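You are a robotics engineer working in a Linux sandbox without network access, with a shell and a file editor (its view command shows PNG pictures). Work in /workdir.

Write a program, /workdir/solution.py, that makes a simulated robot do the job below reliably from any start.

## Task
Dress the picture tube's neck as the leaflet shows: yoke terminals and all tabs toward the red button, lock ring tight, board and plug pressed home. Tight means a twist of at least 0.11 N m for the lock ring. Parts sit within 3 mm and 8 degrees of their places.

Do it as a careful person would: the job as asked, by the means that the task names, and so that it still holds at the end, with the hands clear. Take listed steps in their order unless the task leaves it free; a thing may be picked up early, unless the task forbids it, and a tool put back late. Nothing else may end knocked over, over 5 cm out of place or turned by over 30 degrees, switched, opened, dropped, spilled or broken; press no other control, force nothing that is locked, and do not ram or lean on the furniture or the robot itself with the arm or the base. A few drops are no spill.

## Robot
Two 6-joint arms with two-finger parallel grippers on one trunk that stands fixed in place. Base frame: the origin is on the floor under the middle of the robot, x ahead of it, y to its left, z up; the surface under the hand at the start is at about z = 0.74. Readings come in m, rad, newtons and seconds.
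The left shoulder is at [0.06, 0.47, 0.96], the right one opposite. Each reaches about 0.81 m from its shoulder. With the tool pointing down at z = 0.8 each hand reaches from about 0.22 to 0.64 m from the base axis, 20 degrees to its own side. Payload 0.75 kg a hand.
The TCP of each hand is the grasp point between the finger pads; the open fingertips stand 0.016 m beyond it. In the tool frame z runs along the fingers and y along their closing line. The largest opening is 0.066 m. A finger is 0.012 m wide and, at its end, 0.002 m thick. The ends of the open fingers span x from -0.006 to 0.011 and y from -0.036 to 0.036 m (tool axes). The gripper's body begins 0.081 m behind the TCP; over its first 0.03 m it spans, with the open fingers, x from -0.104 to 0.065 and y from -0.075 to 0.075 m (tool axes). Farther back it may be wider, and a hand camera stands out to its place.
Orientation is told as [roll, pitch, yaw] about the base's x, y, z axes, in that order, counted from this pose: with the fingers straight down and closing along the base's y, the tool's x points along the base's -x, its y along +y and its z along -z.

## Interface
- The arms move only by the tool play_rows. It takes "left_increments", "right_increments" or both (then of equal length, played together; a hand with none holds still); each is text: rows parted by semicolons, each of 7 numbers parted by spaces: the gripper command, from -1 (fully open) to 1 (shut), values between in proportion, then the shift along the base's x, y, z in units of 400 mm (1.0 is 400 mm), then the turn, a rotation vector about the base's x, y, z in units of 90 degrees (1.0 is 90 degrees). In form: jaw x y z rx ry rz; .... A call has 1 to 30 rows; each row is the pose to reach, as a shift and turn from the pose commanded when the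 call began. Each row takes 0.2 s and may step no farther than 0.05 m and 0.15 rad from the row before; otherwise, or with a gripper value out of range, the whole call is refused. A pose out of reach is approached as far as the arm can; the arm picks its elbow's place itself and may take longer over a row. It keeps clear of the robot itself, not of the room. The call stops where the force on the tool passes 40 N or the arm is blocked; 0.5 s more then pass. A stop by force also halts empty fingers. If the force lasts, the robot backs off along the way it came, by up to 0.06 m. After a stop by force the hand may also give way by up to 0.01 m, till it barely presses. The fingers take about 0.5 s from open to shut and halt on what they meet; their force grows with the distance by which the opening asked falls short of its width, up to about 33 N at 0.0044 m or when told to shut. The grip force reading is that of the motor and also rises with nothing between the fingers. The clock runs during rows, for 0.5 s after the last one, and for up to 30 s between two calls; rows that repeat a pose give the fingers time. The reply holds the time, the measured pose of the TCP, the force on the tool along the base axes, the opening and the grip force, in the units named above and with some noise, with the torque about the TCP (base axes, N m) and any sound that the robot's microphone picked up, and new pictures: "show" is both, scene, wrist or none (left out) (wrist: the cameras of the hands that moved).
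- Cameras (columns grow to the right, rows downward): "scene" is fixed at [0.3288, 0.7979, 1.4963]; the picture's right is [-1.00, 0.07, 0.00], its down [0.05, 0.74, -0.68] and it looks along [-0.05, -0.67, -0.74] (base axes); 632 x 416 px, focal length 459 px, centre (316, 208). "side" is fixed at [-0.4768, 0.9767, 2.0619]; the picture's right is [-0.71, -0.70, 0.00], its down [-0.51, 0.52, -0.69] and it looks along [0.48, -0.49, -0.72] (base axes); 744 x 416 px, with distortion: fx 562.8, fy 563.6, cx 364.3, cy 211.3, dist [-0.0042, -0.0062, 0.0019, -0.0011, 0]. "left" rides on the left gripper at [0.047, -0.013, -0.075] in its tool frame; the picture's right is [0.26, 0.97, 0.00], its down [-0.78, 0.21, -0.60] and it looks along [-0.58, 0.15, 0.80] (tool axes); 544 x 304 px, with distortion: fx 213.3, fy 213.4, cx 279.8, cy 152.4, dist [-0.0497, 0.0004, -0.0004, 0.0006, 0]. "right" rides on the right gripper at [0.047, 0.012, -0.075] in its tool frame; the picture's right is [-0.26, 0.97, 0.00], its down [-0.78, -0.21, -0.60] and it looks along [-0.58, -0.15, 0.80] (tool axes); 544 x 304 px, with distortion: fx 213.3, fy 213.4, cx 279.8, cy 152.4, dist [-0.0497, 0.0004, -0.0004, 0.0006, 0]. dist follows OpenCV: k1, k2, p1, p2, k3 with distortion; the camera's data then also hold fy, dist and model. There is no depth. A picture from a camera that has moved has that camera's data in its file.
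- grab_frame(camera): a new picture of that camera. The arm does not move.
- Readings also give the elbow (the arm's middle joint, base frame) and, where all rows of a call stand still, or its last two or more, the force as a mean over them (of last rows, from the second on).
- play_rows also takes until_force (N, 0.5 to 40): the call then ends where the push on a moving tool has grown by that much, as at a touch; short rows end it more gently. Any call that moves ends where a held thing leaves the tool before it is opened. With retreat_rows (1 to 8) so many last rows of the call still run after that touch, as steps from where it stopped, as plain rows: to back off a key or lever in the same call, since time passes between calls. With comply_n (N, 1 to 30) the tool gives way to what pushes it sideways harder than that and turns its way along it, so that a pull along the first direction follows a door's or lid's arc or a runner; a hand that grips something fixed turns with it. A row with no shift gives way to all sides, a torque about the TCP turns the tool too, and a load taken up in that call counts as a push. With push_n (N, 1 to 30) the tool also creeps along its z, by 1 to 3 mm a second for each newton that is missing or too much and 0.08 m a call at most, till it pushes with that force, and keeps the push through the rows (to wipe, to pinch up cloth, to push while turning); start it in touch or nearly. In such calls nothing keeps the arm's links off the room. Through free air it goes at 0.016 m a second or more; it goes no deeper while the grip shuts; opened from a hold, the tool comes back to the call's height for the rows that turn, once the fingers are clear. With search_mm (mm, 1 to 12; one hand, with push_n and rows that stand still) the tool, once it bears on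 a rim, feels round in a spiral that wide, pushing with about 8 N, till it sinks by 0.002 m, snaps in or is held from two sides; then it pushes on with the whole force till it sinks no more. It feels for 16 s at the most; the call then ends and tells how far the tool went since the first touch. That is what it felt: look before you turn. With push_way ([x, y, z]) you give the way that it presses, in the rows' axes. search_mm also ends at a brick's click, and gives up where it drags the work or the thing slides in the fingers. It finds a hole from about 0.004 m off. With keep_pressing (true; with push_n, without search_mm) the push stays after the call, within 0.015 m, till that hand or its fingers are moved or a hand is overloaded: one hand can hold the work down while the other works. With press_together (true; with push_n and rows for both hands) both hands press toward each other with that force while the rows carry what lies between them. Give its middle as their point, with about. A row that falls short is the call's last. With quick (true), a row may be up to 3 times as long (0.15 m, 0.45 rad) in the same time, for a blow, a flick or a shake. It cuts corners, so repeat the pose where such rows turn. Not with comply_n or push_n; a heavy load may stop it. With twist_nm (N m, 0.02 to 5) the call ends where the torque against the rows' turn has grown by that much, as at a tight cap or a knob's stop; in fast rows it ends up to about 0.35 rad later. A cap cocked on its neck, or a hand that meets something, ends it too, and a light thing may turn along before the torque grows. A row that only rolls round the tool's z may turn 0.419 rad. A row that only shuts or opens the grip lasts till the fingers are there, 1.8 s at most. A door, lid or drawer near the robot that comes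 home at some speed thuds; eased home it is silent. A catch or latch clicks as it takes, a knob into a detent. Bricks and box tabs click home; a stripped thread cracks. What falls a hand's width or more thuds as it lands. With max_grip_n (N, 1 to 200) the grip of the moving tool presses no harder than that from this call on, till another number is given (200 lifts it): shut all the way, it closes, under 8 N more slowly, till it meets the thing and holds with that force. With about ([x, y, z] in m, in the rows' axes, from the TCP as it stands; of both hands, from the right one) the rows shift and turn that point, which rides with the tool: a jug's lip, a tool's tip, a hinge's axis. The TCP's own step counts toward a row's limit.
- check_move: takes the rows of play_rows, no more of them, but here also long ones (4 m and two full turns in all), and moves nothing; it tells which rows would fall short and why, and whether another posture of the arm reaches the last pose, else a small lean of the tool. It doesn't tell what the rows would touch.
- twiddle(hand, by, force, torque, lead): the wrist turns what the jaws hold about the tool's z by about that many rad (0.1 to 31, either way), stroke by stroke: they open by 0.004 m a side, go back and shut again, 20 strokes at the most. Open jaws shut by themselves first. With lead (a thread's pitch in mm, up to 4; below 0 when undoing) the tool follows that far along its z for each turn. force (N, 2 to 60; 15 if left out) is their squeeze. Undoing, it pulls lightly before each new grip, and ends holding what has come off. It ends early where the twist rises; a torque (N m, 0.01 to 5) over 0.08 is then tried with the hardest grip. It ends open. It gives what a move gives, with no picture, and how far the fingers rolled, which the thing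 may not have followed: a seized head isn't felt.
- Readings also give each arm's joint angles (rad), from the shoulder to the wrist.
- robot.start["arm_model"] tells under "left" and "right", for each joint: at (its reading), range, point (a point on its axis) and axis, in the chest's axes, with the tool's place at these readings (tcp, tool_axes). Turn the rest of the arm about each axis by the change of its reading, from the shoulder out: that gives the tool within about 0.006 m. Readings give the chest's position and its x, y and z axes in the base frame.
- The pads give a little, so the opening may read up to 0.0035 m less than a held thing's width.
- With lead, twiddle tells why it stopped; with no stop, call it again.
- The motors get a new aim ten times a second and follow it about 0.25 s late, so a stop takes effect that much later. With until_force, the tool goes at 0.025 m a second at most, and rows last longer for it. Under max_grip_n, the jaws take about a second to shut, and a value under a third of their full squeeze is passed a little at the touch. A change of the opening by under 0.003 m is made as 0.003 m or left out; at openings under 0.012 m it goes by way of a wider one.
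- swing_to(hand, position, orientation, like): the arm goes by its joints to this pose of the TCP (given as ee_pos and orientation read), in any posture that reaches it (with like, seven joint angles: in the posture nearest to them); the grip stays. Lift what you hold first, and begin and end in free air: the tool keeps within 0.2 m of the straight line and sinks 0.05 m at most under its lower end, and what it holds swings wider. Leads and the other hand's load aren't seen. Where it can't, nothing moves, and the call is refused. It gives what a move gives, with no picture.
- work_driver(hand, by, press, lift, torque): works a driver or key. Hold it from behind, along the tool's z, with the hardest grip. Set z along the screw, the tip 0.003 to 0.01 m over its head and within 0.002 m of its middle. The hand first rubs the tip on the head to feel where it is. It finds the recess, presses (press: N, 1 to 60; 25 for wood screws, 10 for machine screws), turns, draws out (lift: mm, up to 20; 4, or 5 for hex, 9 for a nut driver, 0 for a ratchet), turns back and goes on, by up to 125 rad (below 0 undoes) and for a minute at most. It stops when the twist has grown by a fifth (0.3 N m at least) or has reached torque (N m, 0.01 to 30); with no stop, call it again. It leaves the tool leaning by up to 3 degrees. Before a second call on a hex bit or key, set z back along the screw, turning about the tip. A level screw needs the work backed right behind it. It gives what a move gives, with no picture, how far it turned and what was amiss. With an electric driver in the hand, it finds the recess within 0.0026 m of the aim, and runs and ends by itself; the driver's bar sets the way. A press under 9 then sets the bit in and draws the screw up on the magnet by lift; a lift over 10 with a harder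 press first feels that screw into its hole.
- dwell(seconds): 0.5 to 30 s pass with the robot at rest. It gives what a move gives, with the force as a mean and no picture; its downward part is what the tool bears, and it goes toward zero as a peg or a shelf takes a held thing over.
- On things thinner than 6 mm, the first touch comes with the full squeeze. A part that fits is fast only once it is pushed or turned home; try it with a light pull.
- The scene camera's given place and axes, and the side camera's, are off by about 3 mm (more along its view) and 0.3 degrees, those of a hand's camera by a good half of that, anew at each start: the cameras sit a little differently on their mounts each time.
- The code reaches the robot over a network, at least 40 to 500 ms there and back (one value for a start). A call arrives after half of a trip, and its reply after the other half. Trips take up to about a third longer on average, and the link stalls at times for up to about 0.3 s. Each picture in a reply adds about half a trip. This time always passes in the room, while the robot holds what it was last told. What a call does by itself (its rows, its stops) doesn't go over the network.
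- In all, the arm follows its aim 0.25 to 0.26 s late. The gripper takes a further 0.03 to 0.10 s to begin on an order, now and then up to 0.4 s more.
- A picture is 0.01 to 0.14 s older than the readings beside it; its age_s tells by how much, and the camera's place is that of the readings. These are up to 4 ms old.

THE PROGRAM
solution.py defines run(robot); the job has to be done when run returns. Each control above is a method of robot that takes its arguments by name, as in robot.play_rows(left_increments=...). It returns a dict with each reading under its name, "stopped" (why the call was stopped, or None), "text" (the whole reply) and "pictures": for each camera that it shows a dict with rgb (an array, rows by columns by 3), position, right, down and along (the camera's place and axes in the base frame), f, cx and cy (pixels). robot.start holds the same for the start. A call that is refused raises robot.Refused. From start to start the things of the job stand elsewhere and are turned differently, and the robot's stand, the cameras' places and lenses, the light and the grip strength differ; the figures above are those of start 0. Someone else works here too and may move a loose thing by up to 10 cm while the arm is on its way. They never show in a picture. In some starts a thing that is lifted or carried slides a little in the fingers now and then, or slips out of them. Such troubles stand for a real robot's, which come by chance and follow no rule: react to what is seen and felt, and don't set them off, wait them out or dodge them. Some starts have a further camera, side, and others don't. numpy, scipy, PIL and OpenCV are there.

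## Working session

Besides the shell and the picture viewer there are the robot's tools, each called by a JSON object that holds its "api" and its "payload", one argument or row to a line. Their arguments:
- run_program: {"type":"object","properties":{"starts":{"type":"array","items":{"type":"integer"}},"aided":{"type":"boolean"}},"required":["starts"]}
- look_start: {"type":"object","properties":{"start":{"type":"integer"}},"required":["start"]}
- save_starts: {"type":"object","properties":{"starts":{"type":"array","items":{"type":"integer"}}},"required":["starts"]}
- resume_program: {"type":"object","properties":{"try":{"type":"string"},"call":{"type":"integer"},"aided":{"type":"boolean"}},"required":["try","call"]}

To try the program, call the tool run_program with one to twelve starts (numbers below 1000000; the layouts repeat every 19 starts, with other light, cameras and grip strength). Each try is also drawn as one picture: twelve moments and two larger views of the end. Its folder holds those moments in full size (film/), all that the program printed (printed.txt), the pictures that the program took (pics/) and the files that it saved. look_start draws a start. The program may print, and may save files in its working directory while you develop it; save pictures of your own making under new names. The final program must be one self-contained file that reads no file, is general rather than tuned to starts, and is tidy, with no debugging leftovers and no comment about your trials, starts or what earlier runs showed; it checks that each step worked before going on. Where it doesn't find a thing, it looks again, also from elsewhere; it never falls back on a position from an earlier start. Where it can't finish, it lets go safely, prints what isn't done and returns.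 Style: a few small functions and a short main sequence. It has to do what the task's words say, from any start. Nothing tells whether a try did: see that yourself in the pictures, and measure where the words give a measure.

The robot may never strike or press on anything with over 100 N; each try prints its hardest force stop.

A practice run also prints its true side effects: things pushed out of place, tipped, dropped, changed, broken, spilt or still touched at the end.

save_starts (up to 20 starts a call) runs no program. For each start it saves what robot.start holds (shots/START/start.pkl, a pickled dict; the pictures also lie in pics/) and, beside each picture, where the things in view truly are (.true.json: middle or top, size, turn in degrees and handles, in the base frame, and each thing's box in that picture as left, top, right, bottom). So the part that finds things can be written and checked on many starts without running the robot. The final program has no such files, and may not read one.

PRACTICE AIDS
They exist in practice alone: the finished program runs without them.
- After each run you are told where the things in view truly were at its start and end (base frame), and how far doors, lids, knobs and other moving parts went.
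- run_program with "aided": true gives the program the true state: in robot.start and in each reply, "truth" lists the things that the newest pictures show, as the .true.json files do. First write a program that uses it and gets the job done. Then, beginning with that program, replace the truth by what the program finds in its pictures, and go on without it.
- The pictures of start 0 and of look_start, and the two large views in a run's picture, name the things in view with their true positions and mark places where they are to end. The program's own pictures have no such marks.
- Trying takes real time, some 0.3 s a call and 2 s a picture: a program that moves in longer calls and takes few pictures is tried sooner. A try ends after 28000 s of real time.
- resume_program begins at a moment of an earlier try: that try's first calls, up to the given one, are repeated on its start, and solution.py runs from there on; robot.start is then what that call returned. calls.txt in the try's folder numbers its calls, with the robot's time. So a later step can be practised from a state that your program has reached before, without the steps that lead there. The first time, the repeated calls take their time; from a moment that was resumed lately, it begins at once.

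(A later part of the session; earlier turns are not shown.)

```bash
cd /workdir; ls; wc -l src/*.py; cat src/10_geom.py src/15_shapes.py
```

```text
dev
old
pics
runs
shots
solution.py
src
start0
tools
v
  113 src/10_geom.py
  157 src/15_shapes.py
   76 src/20_arm.py
  201 src/30_vision.py
   60 src/40_map.py
  607 total
import itertools
from dataclasses import dataclass, field

import cv2
import numpy as np
from scipy.spatial import ConvexHull
from scipy.spatial.transform import Rotation

MM = 0.001
DEG = np.pi / 180
X, Y, Z = np.eye(3)
SKEW = np.array([np.cross(np.eye(3), axis).ravel() for axis in (X, Y, Z)])
inverse = np.linalg.inv


class Trouble(Exception):
    """A step did not work out."""


# ---------------------------------------------------------------- geometry
# Poses are 4 x 4 matrices. Most helpers also take whole stacks of their arguments.

def length(vector):
    return np.sqrt(np.square(vector).sum(-1))


def unit(vector):
    return vector / (length(vector)[..., None] + 1e-12)


def wrap(angle, period=2 * np.pi):
    return (angle + period / 2) % period - period / 2


def ramp(value, zero, one):
    return np.clip((value - zero) / (one - zero), 0, 1)


def rot(vector):
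    """Rotation matrix of a rotation vector."""
    vector = np.asarray(vector, float)
    angle = length(vector)[..., None, None] + 1e-12
    skew = (vector @ SKEW).reshape(*vector.shape, 3) / angle
    return np.eye(3) + np.sin(angle) * skew + (1 - np.cos(angle)) * skew @ skew


def turn(axis, angle):
    return rot(np.multiply.outer(angle, axis))


def frame(origin=(0, 0, 0), axes=np.eye(3)):
    pose = np.zeros(np.broadcast_shapes(np.shape(origin)[:-1], np.shape(axes)[:-2]) + (4, 4))
    pose[..., :3, :3], pose[..., :3, 3], pose[..., 3, 3] = axes, origin, 1
    return pose


def spot(pose):
    return pose[..., :3, 3]


def upright(origin, yaw=0.0):
    return frame(origin, turn(Z, yaw))


def apply(pose, points):
    return points @ np.swapaxes(pose[..., :3, :3], -1, -2) + spot(pose)[..., None, :]


def shifted(pose, shift):
    return frame(spot(pose) + shift, pose[..., :3, :3])


def nudge(change):
    """The pose given by six numbers: a shift and a rotation vector."""
    return frame(change[..., :3], rot(change[..., 3:6]))


def offset(a, b):
    """The six numbers that lead from pose a to pose b, in a's axes."""
    step = inverse(a) @ b
    turned = Rotation.from_matrix(step[..., :3, :3].reshape(-1, 3, 3)).as_rotvec()
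    return np.concatenate([spot(step), turned.reshape(spot(step).shape)], -1)


def gap(a, b):
    """Distance and angle between two poses."""
    step = offset(a, b)
    return length(step[..., :3]), length(step[..., 3:])


def heading(pose):
    return np.arctan2(pose[..., 1, 0], pose[..., 0, 0])


def angle_between(a, b):
    return np.arccos(np.clip((a * b).sum(-1), -1, 1))


def slant(pose):
    """Angle between a pose's z axis and the vertical."""
    return angle_between(pose[..., :3, 2], Z)


def hand_axes(yaw, lean=0.0):
    """Tool axes with the fingers down, then leant so that they point along the yaw."""
    return turn(Z, yaw) @ turn(Y, np.pi - lean)


def linearise(function, count):
    """Value and derivatives at zero of a function of count numbers."""
    values = function(np.eye(count + 1, count, -1) * 1e-5)
    return values[0], np.moveaxis(values[1:] - values[0], 0, -1) / 1e-5


# ---------------------------------------------------------------- shapes (sizes in millimetres)

class Pipe:
    """An upright cylinder, hollow if it has a bore. Edges are measured only where their rounding is given."""

    def __init__(self, colour, radius, bore, heights, rounding=None):
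        self.colour, self.rounding = colour, rounding
        self.radius, self.bore = radius * MM, bore * MM
        self.low, self.high = np.array(heights) * MM
        self.points = np.concatenate([self.circle(self.radius, z, 6 * MM)
                                      for z in np.linspace(self.low, self.high, 2 + int((self.high - self.low) / 0.015))])

    @staticmethod
    def circle(radius, z, spacing):
        angles = np.linspace(0, 2 * np.pi, int(2 * np.pi * radius / spacing) + 4, endpoint=False)
        return np.column_stack([radius * np.cos(angles), radius * np.sin(angles), np.full(len(angles), z)])

    @staticmethod
    def within(radius, origin, rays):
        a, b = np.square(rays[:, :2]).sum(1) + 1e-12, rays[:, :2] @ origin[:2]
        square = b * b - a * (origin[:2] @ origin[:2] - radius ** 2)
        root = np.where(square > 0, np.sqrt(abs(square)), -np.inf)
        return (-b - root) / a, (-b + root) / a

    def hit(self, origin, rays):
        """How far along each ray the solid begins."""
        ends = np.array([[self.low - origin[2]], [self.high - origin[2]]]) / (rays[:, 2] + 1e-12)
        enter, leave = self.within(self.radius, origin, rays)
        near, far = np.maximum(ends.min(0), enter), np.minimum(ends.max(0), leave)
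        if self.bore:
            enter, leave = self.within(self.bore, origin, rays)
            near = np.where((enter < near) & (near < leave), leave, near)
        return np.where((0 < near) & (near < far), near, np.inf)

    def distance(self, points):
        r = length(points[:, :2])
        across = np.maximum(r - self.radius, self.bore - r if self.bore else -1)
        along = np.maximum(self.low - points[:, 2], points[:, 2] - self.high)
        return np.where((across > 0) & (along > 0), np.hypot(across, along), np.maximum(across, along))

    def edges(self, eye, spacing):
        """Points on the rims and on the outline as seen from eye, each with the edge's direction."""
        for radius, z in itertools.product({self.radius, self.bore} - {0}, (self.low, self.high)):
            points = self.circle(radius, z, spacing)
            yield points, unit(np.cross(Z, points))
        if length(eye[:2]) > self.radius:
            heights = np.arange(self.low + spacing, self.high - spacing, spacing)
            for side in (-1, 1):
                angle = np.arctan2(eye[1], eye[0]) + side * np.arccos(self.radius / length(eye[:2]))
                yield turn(Z, angle)[:, 0] * self.radius + np.outer(heights, Z), np.tile(Z, (len(heights), 1))


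class Block:
    """A box, or a tapered one if its far end has other sides."""

    def __init__(self, colour, xs, ys, heights, rounding=None, far=None, spacing=12):
        self.colour, self.rounding = colour, rounding
        self.low, self.high = np.array(sorted(heights)) * MM
        ends = zip(((xs, ys), far or (xs, ys)), heights)
        self.corners = np.array([[[(x, y, z) for y in end[1]] for x in end[0]] for end, z in ends]) * MM
        self.planes = np.unique(ConvexHull(self.corners.reshape(-1, 3)).equations.round(9), axis=0)
        points = self.corners
        for axis in range(3):
            count = min(2 + int(length(np.diff(self.corners, axis=axis)).max() / MM / spacing), 12)
            points = np.linspace(points.take(0, axis), points.take(1, axis), count, axis=axis)
        points = points.reshape(-1, 3)
        self.points = points[self.distance(points) > -0.1 * MM]

    def hit(self, origin, rays):
        """How far along each ray the solid begins."""
        rate = self.planes[:, :3] @ rays.T + 1e-12
        crossing = -(self.planes @ np.append(origin, 1))[:, None] / rate
        near, far = np.where(rate < 0, crossing, 0).max(0), np.where(rate > 0, crossing, np.inf).min(0)
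        return np.where((0 < near) & (near < far), near, np.inf)

    def distance(self, points):
        return (self.planes[:, :3] @ points.T + self.planes[:, 3:]).max(0)

    def edges(self, eye, spacing):
        """Points on the edges, each with the edge's direction."""
        for axis in range(3):
            for a, b in zip(*(self.corners.take(end, axis).reshape(4, 3) for end in (0, 1))):
                points = np.linspace(a, b, 2 + int(length(b - a) / spacing))[1:-1]
                yield points, np.tile(unit(b - a), (len(points), 1))


class Shape:
    """Solids that belong together. The origin is under the middle; tabs and terminals point along x."""

    def __init__(self, *solids, period=2 * np.pi, level=None):
        self.solids, self.period = solids, period
        self.points = np.concatenate([solid.points for solid in solids])
        self.height = self.points[:, 2].max()
        self.level = self.height if level is None else level * MM
        self.size = length(self.points).max()
        self.radius = length(self.points[:, :2]).max()
        self.colours = sorted({solid.colour for solid in solids} - {"any"})

    def distance(self, pose, points):
        local = apply(inverse(pose), points)
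        return np.min([solid.distance(local) for solid in self.solids], axis=0)


def cast(rays, placed):
    """Depth and colour of what rays from the origin meet first among (shape, pose) pairs."""
    depth, colour = np.full(len(rays), np.inf), np.full(len(rays), "any", "U8")
    for shape, pose in placed:
        origin, local = spot(inverse(pose)), rays @ pose[:3, :3]
        for solid in shape.solids:
            hit = solid.hit(origin, local)
            nearer = hit < depth
            depth[nearer], colour[nearer] = hit[nearer], solid.colour
    return depth, colour


def plus_minus(*halves):
    return [(-half, half) for half in halves]


def magnet(colour):
    return Shape(Pipe(colour, 22.6, 15.3, (0, 4), 1.5), Block(colour, (21, 32.7), (-5, 5), (0, 4), 1.5))


def finger(opening, side, margin=0.0):
    """One finger in the tool frame."""
    inner = opening / MM / 2 - margin
    return Block("any", (-2 - margin, 8 + margin), (side * inner, side * (inner + 2 + 2 * margin)), (16 + margin, -56),
                 far=((-33 - margin, 34 + margin), (side * (inner + 5), side * (inner + 29))), spacing=7)


ROUND = 0.0
SHAPES = {
    "cushion": Shape(Pipe("black", 27.5, 19, (0, 6), 2), period=ROUND),
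    "yoke": Shape(Pipe("white", 14.8, 11.6, (34, 86), 3), Pipe("white", 23, 11.6, (30, 34), 1),
                  Block("white", (21, 33), (-10.4, 10.4), (7, 26.5), 0.5),
                  Pipe("copper", 27.5, 0, (0, 8)), Pipe("copper", 24.5, 0, (8, 19)), Pipe("any", 21.5, 0, (19, 30)),
                  level=45),
    "red ring": magnet("red"), "blue ring": magnet("blue"), "yellow ring": magnet("yellow"),
    "spacer": Shape(Pipe("grey", 20.6, 15.4, (0, 3), 1.2), period=ROUND),
    "lock ring": Shape(Pipe("white", 20.8, 15.2, (0, 12), 1.5), period=ROUND),
    "board": Shape(Block("green", *plus_minus(22.8, 22.8), (13.4, 15), 0.5),
                   Block("dark", *plus_minus(6, 10), (15, 25), 1),
                   Block("any", *plus_minus(8, 10), (0, 13.4)), period=np.pi, level=15),
    "plug": Shape(Block("orange", *plus_minus(6, 10), (0, 16), 0.8),
                  *(Block("brass", (-1.2, 1.2), (y - 1.2, y + 1.2), (-8, 0)) for y in (-5, 5)), period=np.pi, level=8),
    "tube": Shape(Block("wood", *plus_minus(76, 92), (0, 8), 2), Block("green", *plus_minus(71, 87), (0, 9)),
                  Block("any", *plus_minus(65, 82), (8, 28)),
                  Block("any", *plus_minus(65, 82), (28, 66), far=plus_minus(28, 28)),
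                  Block("red", (40, 53), (-7, 7), (50, 59)),
                  Pipe("glass", 30, 0, (67, 68), 0), Pipe("glass", 15, 0, (68, 78)),
                  Pipe("glass", 11.25, 0, (68, 174), 5), Block("dark", *plus_minus(5, 7), (174, 186), 2), level=10),
}
HAND = Shape(Block("any", (-26, 26), (-79, 79), (-96, -74)), Block("any", (37, 58), (-22, 22), (-88, -66)),
             Block("any", (-42, 24), (-36, 36), (-135, -82)), Block("any", (-116, -42), (-36, 36), (-138, -94)),
             Pipe("any", 44, 0, (-230, -135)))
```

```bash
cd /workdir; cat src/20_arm.py src/30_vision.py src/40_map.py
```

```text
# ---------------------------------------------------------------- the arms

JOINTS = [0, 1, 3, 4, 5, 6]
OPEN = 0.066
FINGERTIP = np.array([3, 0, 16]) * MM
# Spread of the reading errors: joint zeros, sag of three joints, base shift, camera mount.
ERROR_SPREAD = np.array([12, 15, 15, 40, 50, 40, 8, 6, 3, 12, 12, 12, 1.5, 1.5, 1.5, 3, 3, 3]) * MM


class Kinematics:
    """Where one arm is at given joint readings, allowing for the errors of those readings."""

    def __init__(self, start, name):
        model = start["arm_model"][name]
        points = np.array(model["point"])[JOINTS]
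        upper = points[2] - points[1]
        self.name, self.side = name, np.sign(model["axis"][0][2])
        self.shoulder = points[1] + start["chest position"]
        self.upper, self.fore, self.hand = length(np.array([upper, points[4] - points[2], model["tcp"] - points[4]]))
        self.crank = np.arctan2(upper @ turn(Z, self.side * model["at"][0])[:, 0], upper[2]) - model["at"][1]
        self.limits = np.array(model["range"])[JOINTS].T
        self.errors = np.zeros(len(ERROR_SPREAD))

    def links(self, q):
        """Elbow, wrist and tool axes at joint angles q."""
        q = np.moveaxis(q, -1, 0)
        swivel = turn(Z, self.side * q[0])
        elbow = self.shoulder + self.upper * (swivel @ turn(Y, q[1] + self.crank))[..., 2]
        forearm = swivel @ turn(Y, q[1] + q[2])
        axes = forearm @ turn(Z, self.side * q[3]) @ turn(Y, q[4]) @ turn(Z, self.side * q[5])
        return elbow, elbow + self.fore * forearm[..., 2], axes

    def forward(self, q):
        _, wrist, axes = self.links(q)
        return frame(wrist + self.hand * axes[..., 2], axes)

    def backward(self, pose, roll):
        """Joint angles for a tool pose, with the elbow up and the forearm's roll nearest to the given one."""
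        w = np.moveaxis(spot(pose) - self.hand * pose[..., :3, 2] - self.shoulder, -1, 0)
        cosine = (np.square(w).sum(0) - self.upper ** 2 - self.fore ** 2) / (2 * self.upper * self.fore)
        bend, bearing = np.arccos(np.clip(cosine, -1, 1)), np.arctan2(w[1], w[0])
        rise = np.arctan2(np.hypot(w[0], w[1]), w[2]) - np.arctan2(self.fore * np.sin(bend), self.upper + self.fore * cosine)
        m = turn(Y, -rise - bend) @ turn(Z, -bearing) @ pose[..., :3, :3]
        flip = np.where(np.cos(self.side * np.arctan2(m[..., 1, 2], m[..., 0, 2]) - roll) < 0, -1, 1)
        return np.stack([self.side * bearing, rise - self.crank, bend + self.crank,
                         self.side * np.arctan2(flip * m[..., 1, 2], flip * m[..., 0, 2]),
                         flip * np.arccos(np.clip(m[..., 2, 2], -1, 1)),
                         self.side * np.arctan2(flip * m[..., 2, 1], -flip * m[..., 2, 0])], -1)

    def levers(self, q):
        """How far the upper arm, the forearm and the hand stick out, as shares of their lengths."""
        return np.sin(q @ np.array([[0, 0, 0], [1, 1, 1], [0, 1, 1], [0, 0, 0], [0, 0, 1], [0, 0, 0]]) + self.crank * X)

    def offsets(self, q, errors):
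        return errors[..., :6] + (errors[..., 6:9] * self.levers(q)) @ np.eye(6)[[1, 2, 4]]

    def tool_at(self, q, errors=None):
        """Where the tool truly is when the joints read q."""
        errors = self.errors if errors is None else errors
        return shifted(self.forward(q + self.offsets(q, errors)), errors[..., 9:12])

    def true_camera(self, q, given, errors=None):
        errors = self.errors if errors is None else errors
        return self.tool_at(q, errors) @ inverse(self.forward(q)) @ given @ nudge(errors[..., 12:])

    def joints_for(self, pose, roll=0.0):
        """The readings at which the tool is truly at the pose."""
        q = self.backward(shifted(pose, -self.errors[9:12]), roll)
        return q - self.offsets(q - self.errors[:6], self.errors)

    def room(self, q):
        """How far (rad) joint angles are from their limits and from a stretched elbow."""
        limits = np.minimum(q - self.limits[0], self.limits[1] - q).min(-1)
        return np.minimum(limits, (q[..., 2] - self.crank - 0.16) / 2)


# ---------------------------------------------------------------- seeing

# Colours are told by the logarithms of red / green and green / blue, and by the log of brightness.
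HUES = {"red": (8, 20, 0.6), "orange": (54, 14, 0.8), "yellow": (84, 13, 0.8), "green": (138, 25, 0.5),
        "blue": (-130, 25, 0.42), "wood": (66, 20, 0.4), "brass": (70, 20, 0.45), "copper": (38, 20, 0.3)}
GREYS = {"black": (0, 4.1, 0.15), "dark": (0, 4.0, 0.3), "grey": (3.7, 5.0, 0.15), "glass": (4.35, 6, 0.2),
         "white": (4.4, 6, 0.24)}
EDGE_NOISE = 0.6


def likeness(rgb, colour):
    """How well colours match a named one, from 0 to 1."""
    red, green, blue = np.moveaxis(np.log(rgb + 6), -1, 0)
    a, b = red - green - 0.12, green - blue - 0.12
    chroma, light = np.hypot(a, b), (red + green + blue) / 3
    if colour in HUES:
        hue, spread, least = HUES[colour]
        off = abs(wrap(np.arctan2(b, a) - hue * DEG)) / DEG
        return ramp(off, spread * 1.4, spread * 0.7) * ramp(chroma, least * 0.75, least * 1.15)
    if colour in GREYS:
        low, high, most = GREYS[colour]
        warm = 1 if colour in ("glass", "dark") else ramp(a, -0.14, -0.07)
        return warm * ramp(chroma, most + 0.05, most - 0.05) * ramp(np.minimum(light - low, high - light), -0.15, 0.15)
    return 0 * light


class View:
    """A picture with its lens. Points and poses given to it are in the camera's frame."""

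    def __init__(self, picture, arm=None):
        self.arm, self.q = arm, arm and arm.q
        axes = np.column_stack([picture["right"], picture["down"], picture["along"]])
        self.given = frame(picture["position"], Rotation.from_matrix(axes).as_matrix())
        self.focal = np.array([picture["f"], picture.get("fy", picture["f"])])
        self.centre = np.array([picture["cx"], picture["cy"]])
        self.lens = picture.get("dist", np.zeros(5))
        rgb = cv2.GaussianBlur(picture["rgb"].astype(np.float32), (0, 0), 0.7)
        self.image = np.dstack([rgb, np.ones(rgb.shape[:2], np.float32)])

    @property
    def pose(self):
        return self.arm.true_camera(self.q, self.given) if self.arm else self.given

    def hide(self, shape, pose):
        """Mark the part of the picture that a shape covers as unseen."""
        rows, columns = self.image.shape[:2]
        flat = (np.stack(np.meshgrid(np.arange(1, columns, 3), np.arange(1, rows, 3)), -1) - self.centre) / self.focal
        straight = flat
        for _ in range(3):
            straight = flat / (1 + self.lens[0] * np.square(straight).sum(-1, keepdims=True))
        rays = np.dstack([straight, np.ones(flat.shape[:2])])
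        free = np.isinf(cast(rays.reshape(-1, 3), [(shape, pose)])[0]).reshape(flat.shape[:2])
        self.image[..., 3] *= cv2.resize(free.astype(np.float32), (columns, rows))

    def project(self, points):
        flat = points[..., :2] / np.maximum(points[..., 2:], MM)
        k1, k2, p1, p2, k3 = self.lens
        r = np.minimum(np.square(flat).sum(-1, keepdims=True), 4)
        scale = 1 + r * (k1 + r * (k2 + r * k3)) + 2 * (flat @ [p2, p1])[..., None]
        return (flat * scale + r * [p2, p1]) * self.focal + self.centre

    def sample(self, pixels):
        """Colours at a grid of pixels, and whether they are seen."""
        values = cv2.remap(self.image, np.clip(pixels, -9, 9999).astype(np.float32), None, cv2.INTER_LINEAR)
        return values[..., :3], values[..., 3] > 0.9


def match(view, shape, guesses, plane, reach):
    """Slide each guess over a plane, up to reach either way: the best score by colours, and its pose."""
    spread = [apply(guess, shape.points) for guess in guesses[::3]]
    shadow = np.concatenate([p * (spot(plane) @ plane[:3, 2] / (p @ plane[:3, 2]))[:, None] for p in spread])
    half = min(abs(apply(inverse(plane), shadow)).max(), 1.6 * shape.size) + 6 * MM
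    step, rim = half / 36, int(reach / half * 36) + 1
    ticks = np.arange(-36 - rim, 37 + rim) * step
    grid = np.stack(np.meshgrid(ticks, ticks, indexing="ij"), -1) @ plane[:3, :2].T + spot(plane)
    rgb, seen = view.sample(view.project(grid))
    if seen.mean() < 0.02:
        return -1.0, guesses[0]
    seen = seen.astype(np.float32)
    likes = {colour: (likeness(rgb, colour) * seen).astype(np.float32) for colour in shape.colours}
    best = -1.0, guesses[0]
    for guess in guesses:
        colours = cast(grid[rim:-rim, rim:-rim].reshape(-1, 3), [(shape, guess)])[1].reshape(73, 73)
        scores, weights = np.zeros((2 * rim + 1,) * 2), 1e-6
        for colour, like in likes.items():
            inside = (colours == colour).astype(np.float32)
            around = cv2.dilate(inside, np.ones((9, 9))) - inside
            weight = np.sqrt(inside.sum())
            if weight:
                scores += weight * (mean_under(like, seen, inside) - mean_under(like, seen, around))
                weights += weight
        place = np.unravel_index(scores.argmax(), scores.shape)
        if scores[place] / weights > best[0]:
            best = scores[place] / weights, shifted(guess, plane[:3, :2] @ (np.array(place) - rim) * step)
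    return best


def mean_under(values, seen, mask):
    """Mean of the seen values under a mask, for every place of the mask."""
    total, count = (cv2.matchTemplate(image, mask, cv2.TM_CCORR) for image in (values, seen))
    return total / np.maximum(count, 0.7 * mask.sum() + 1e-6)


def expected_edges(view, shape, pose, others):
    """Points of a shape where the colour should change: with their slack, pixels, normals and both colours."""
    eye = spot(inverse(pose))
    rows = []
    for solid in (solid for solid in shape.solids if solid.rounding is not None):
        for points, along in solid.edges(eye, max(2.5 * length(eye - shape.level * Z) / view.focal[0], MM)):
            across = unit(np.cross(points - eye, along))
            square = np.where(along[:, 2] > 0.5, abs(across).sum(1) if isinstance(solid, Block) else 1,
                              abs(across[:, 2]) + length(across[:, :2]))
            rows.append(np.column_stack([points, along, across, solid.rounding * MM * (square - 1),
                                         points[:, 2] < solid.low + 1e-6]))
    points, along, across, cut, lower = np.hsplit(np.concatenate(rows), [3, 6, 9, 10])
    reach = length(points - eye)
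    (deep_a, a), (deep_b, b) = (cast(apply(pose, points + sign * across * reach[:, None] / view.focal[0]),
                                     [(shape, pose), *others]) for sign in (-0.4, 0.4))
    points = points + across * cut * np.clip(30 * (np.minimum(deep_a, 2) - np.minimum(deep_b, 2)), -1, 1)[:, None]
    pixels, ahead, aside = (view.project(apply(pose, points + 0.1 * MM * way)) for way in (0, along, across))
    normals = unit(ahead - pixels)[:, ::-1] * [-1, 1]
    normals *= np.sign(((aside - pixels) * normals).sum(1))[:, None]
    keep = (a != b) & (np.maximum(deep_a, deep_b) > 1 - MM / reach)
    keep &= view.sample(pixels[:, None] + normals[:, None] * np.array([[-3], [3]]))[1].all(1)
    return [values[keep] for values in (points, lower * Z * MM, pixels, normals, a, b)]


def find_edges(view, pixels, normals, before, after, width):
    """How far along each normal the one colour turns into the other, and whether it does."""
    ticks = np.arange(-width - 3, width + 3.1, 0.5)
    rgb, seen = view.sample(pixels[:, None] + normals[:, None] * ticks[:, None])
    profile = np.zeros(seen.shape)
    for colour in {*before, *after}:
        profile += likeness(rgb, colour) * (1.0 * (before == colour) - (after == colour))[:, None]
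    total, middle = np.cumsum(profile, 1), np.arange(6, len(ticks) - 6)
    steps = (total[:, middle - 1] - total[:, middle - 6] - total[:, middle + 5] + total[:, middle]) / 5
    contrast = length(np.log(rgb[:, middle - 3] + 6) - np.log(rgb[:, middle + 3] + 6))
    steps += 0.3 * ramp(contrast, 0.1, 0.7) - 0.15 * abs(ticks[middle]) / width
    steps *= seen[:, middle - 4] & seen[:, middle + 4]
    rough = ticks[middle[steps.argmax(1)]]
    fine = rough
    for _ in range(2):
        rgb = view.sample(pixels[:, None] + normals[:, None] * (fine[:, None] + np.arange(-2.5, 2.6, 0.5))[..., None])[0]
        change = rgb[:, :1] - rgb[:, -1:]
        share = np.clip(((rgb - rgb[:, -1:]) * change).sum(2) / (np.square(change).sum(2) + 1e-6), 0, 1)
        fine = fine - 2.5 + (share[:, 1:] + share[:, :-1]).sum(1) / 4
    return fine, (steps.max(1) > 0.35) & (abs(fine - rough) < 1.8) & (length(change[:, 0]) > 9)


@dataclass
class Sighting:
    """A pose in a camera's frame. For a nudge of it, base + slope @ nudge is the misfit to the picture."""
    view: View
    pose: np.ndarray
    base: np.ndarray
    slope: np.ndarray
    share: float


def fit(view, shape, guess, spread, pivot, others=(), widths=(5, 3, 2)):
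    """Fit a shape's edges to the picture. spread: how far off the guess may be, in the pivot's frame on the shape."""
    state, spread = np.zeros(8), np.append(spread, [0.3, 0.6])

    def placed(change):
        return guess @ pivot @ nudge(change) @ inverse(pivot)

    def misfit(poses, extras):
        """Edges look a little swollen, and dark lower rims a little high: two extra unknowns."""
        model = view.project(apply(poses, points + slack * (0.5 + extras[:, 1, None, None])))
        return ((model - pixels) * normals).sum(-1) + extras[:, :1] * outward

    for width in widths:
        points, slack, pixels, normals, before, after = expected_edges(view, shape, placed(state), others)
        if len(points) < 12:
            return None
        shift, found = find_edges(view, pixels, normals, before, after, width)
        if found.sum() < 10:
            return None
        outward = (1.0 * np.isin(before, shape.colours) - np.isin(after, shape.colours))[found]
        points, slack, pixels, normals = (v[found] for v in (points, slack, pixels + normals * shift[:, None], normals))
        for scale in (width / 2, width / 3, width / 5):
            errors, slopes = linearise(lambda step: misfit(placed(state + step), (state + step)[:, 6:]), 8)
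            weights = 1 / np.hypot(1, errors / scale) / EDGE_NOISE
            state -= np.linalg.lstsq(np.vstack([slopes * weights[:, None], np.diag(1 / spread)]),
                                     np.append(errors * weights, state / spread), rcond=None)[0]
    pose = placed(state)
    errors, slopes = linearise(lambda step: misfit(pose @ nudge(step[:, 2:]), state[6:] + step[:, :2]), 8)
    prior = np.column_stack([np.eye(2, 8), state[6:]]) / spread[6:, None]
    root = np.linalg.qr(np.vstack([np.column_stack([slopes, errors]) * weights[:, None], prior]), "r")[2:8, 2:]
    return Sighting(view, pose, *blurred(root, pose), (abs(errors) < 0.9).sum() / len(found))


def blurred(root, pose):
    """Base and slope of a fit, weakened by what the camera's pose and the shape may be off."""
    ray = -spot(inverse(pose))
    doubt = np.diag([(0.15 * MM + 0.001 * length(ray)) ** 2] * 3 + [(0.8 * DEG) ** 2] * 3)
    doubt[:3, :3] += np.outer(ray, ray) * 0.006 ** 2
    root = np.linalg.solve(np.linalg.cholesky(np.eye(6) + root[:, :6] @ doubt @ root[:, :6].T), root)
    return root[:, 6], root[:, :6]


# ---------------------------------------------------------------- where things are

MAT = 0.748
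FLAT = np.array([60 * MM, 60 * MM, 0.2 * MM, 0.2 * DEG, 0.2 * DEG, 1.0])
LOOSE = np.array([60 * MM, 60 * MM, 8 * MM, 15 * DEG, 15 * DEG, 1.0])


@dataclass(eq=False)
class Mark:
    """A thing at rest, seen in one picture or more. spread: how far it may be from the expected pose."""
    pose: np.ndarray
    expected: np.ndarray
    spread: np.ndarray
    sightings: list = field(default_factory=list)


def level_offset(mark, pose):
    """Like offset, but in level axes whichever way the thing lies."""
    level = frame(spot(mark.expected))
    return offset(level, pose @ inverse(mark.expected) @ level)


def sighting_misfits(arm, pairs):
    """Misfits of (mark, sighting) pairs, and their slopes along the arm's errors and the marks' nudges."""
    marks, seen, base, slope, q, given = map(np.array, zip(*[
        (mark.pose, s.pose, s.base, s.slope, s.view.q, s.view.given) for mark, s in pairs]))

    def misfit(steps):
        cameras = arm.true_camera(q, given, arm.errors + steps[:, None, 6:])
        return base + (slope @ offset(cameras @ seen, marks @ nudge(steps[:, None]))[..., None])[..., 0]

    return linearise(misfit, 6 + len(arm.errors))


def adjust(arms, marks, rounds=2):
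    """Find the poses of the marks and the arms' reading errors that explain all sightings best."""
    count = len(ERROR_SPREAD)
    slots = {mark: 2 * count + 6 * i + np.arange(6) for i, mark in enumerate(marks)}
    for _ in range(rounds):
        matrix, pull = np.zeros((2 * count + 6 * len(marks),) * 2), np.zeros(2 * count + 6 * len(marks))

        def add(columns, errors, slopes, weight=1.0):
            matrix[np.ix_(columns, columns)] += weight * slopes.T @ slopes
            pull[columns] += weight * slopes.T @ errors

        for mark in marks:
            add(slots[mark], *linearise(lambda step: level_offset(mark, mark.pose @ nudge(step)) / mark.spread, 6))
        for i, arm in enumerate(arms):
            own = i * count + np.arange(count)
            add(own, arm.errors / ERROR_SPREAD, np.diag(1 / ERROR_SPREAD))
            pairs = [(mark, s) for mark in marks for s in mark.sightings if s.view.arm is arm]
            for (mark, _), errors, slopes in zip(pairs, *sighting_misfits(arm, pairs)) if pairs else ():
                add(np.append(slots[mark], own), errors, slopes, 1 / np.sqrt(1 + errors @ errors / 8))
        step = -np.linalg.solve(matrix, pull)
        for i, arm in enumerate(arms):
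            arm.errors = arm.errors + step[i * count:(i + 1) * count]
        for mark in marks:
            mark.pose = mark.pose @ nudge(step[slots[mark]])
```

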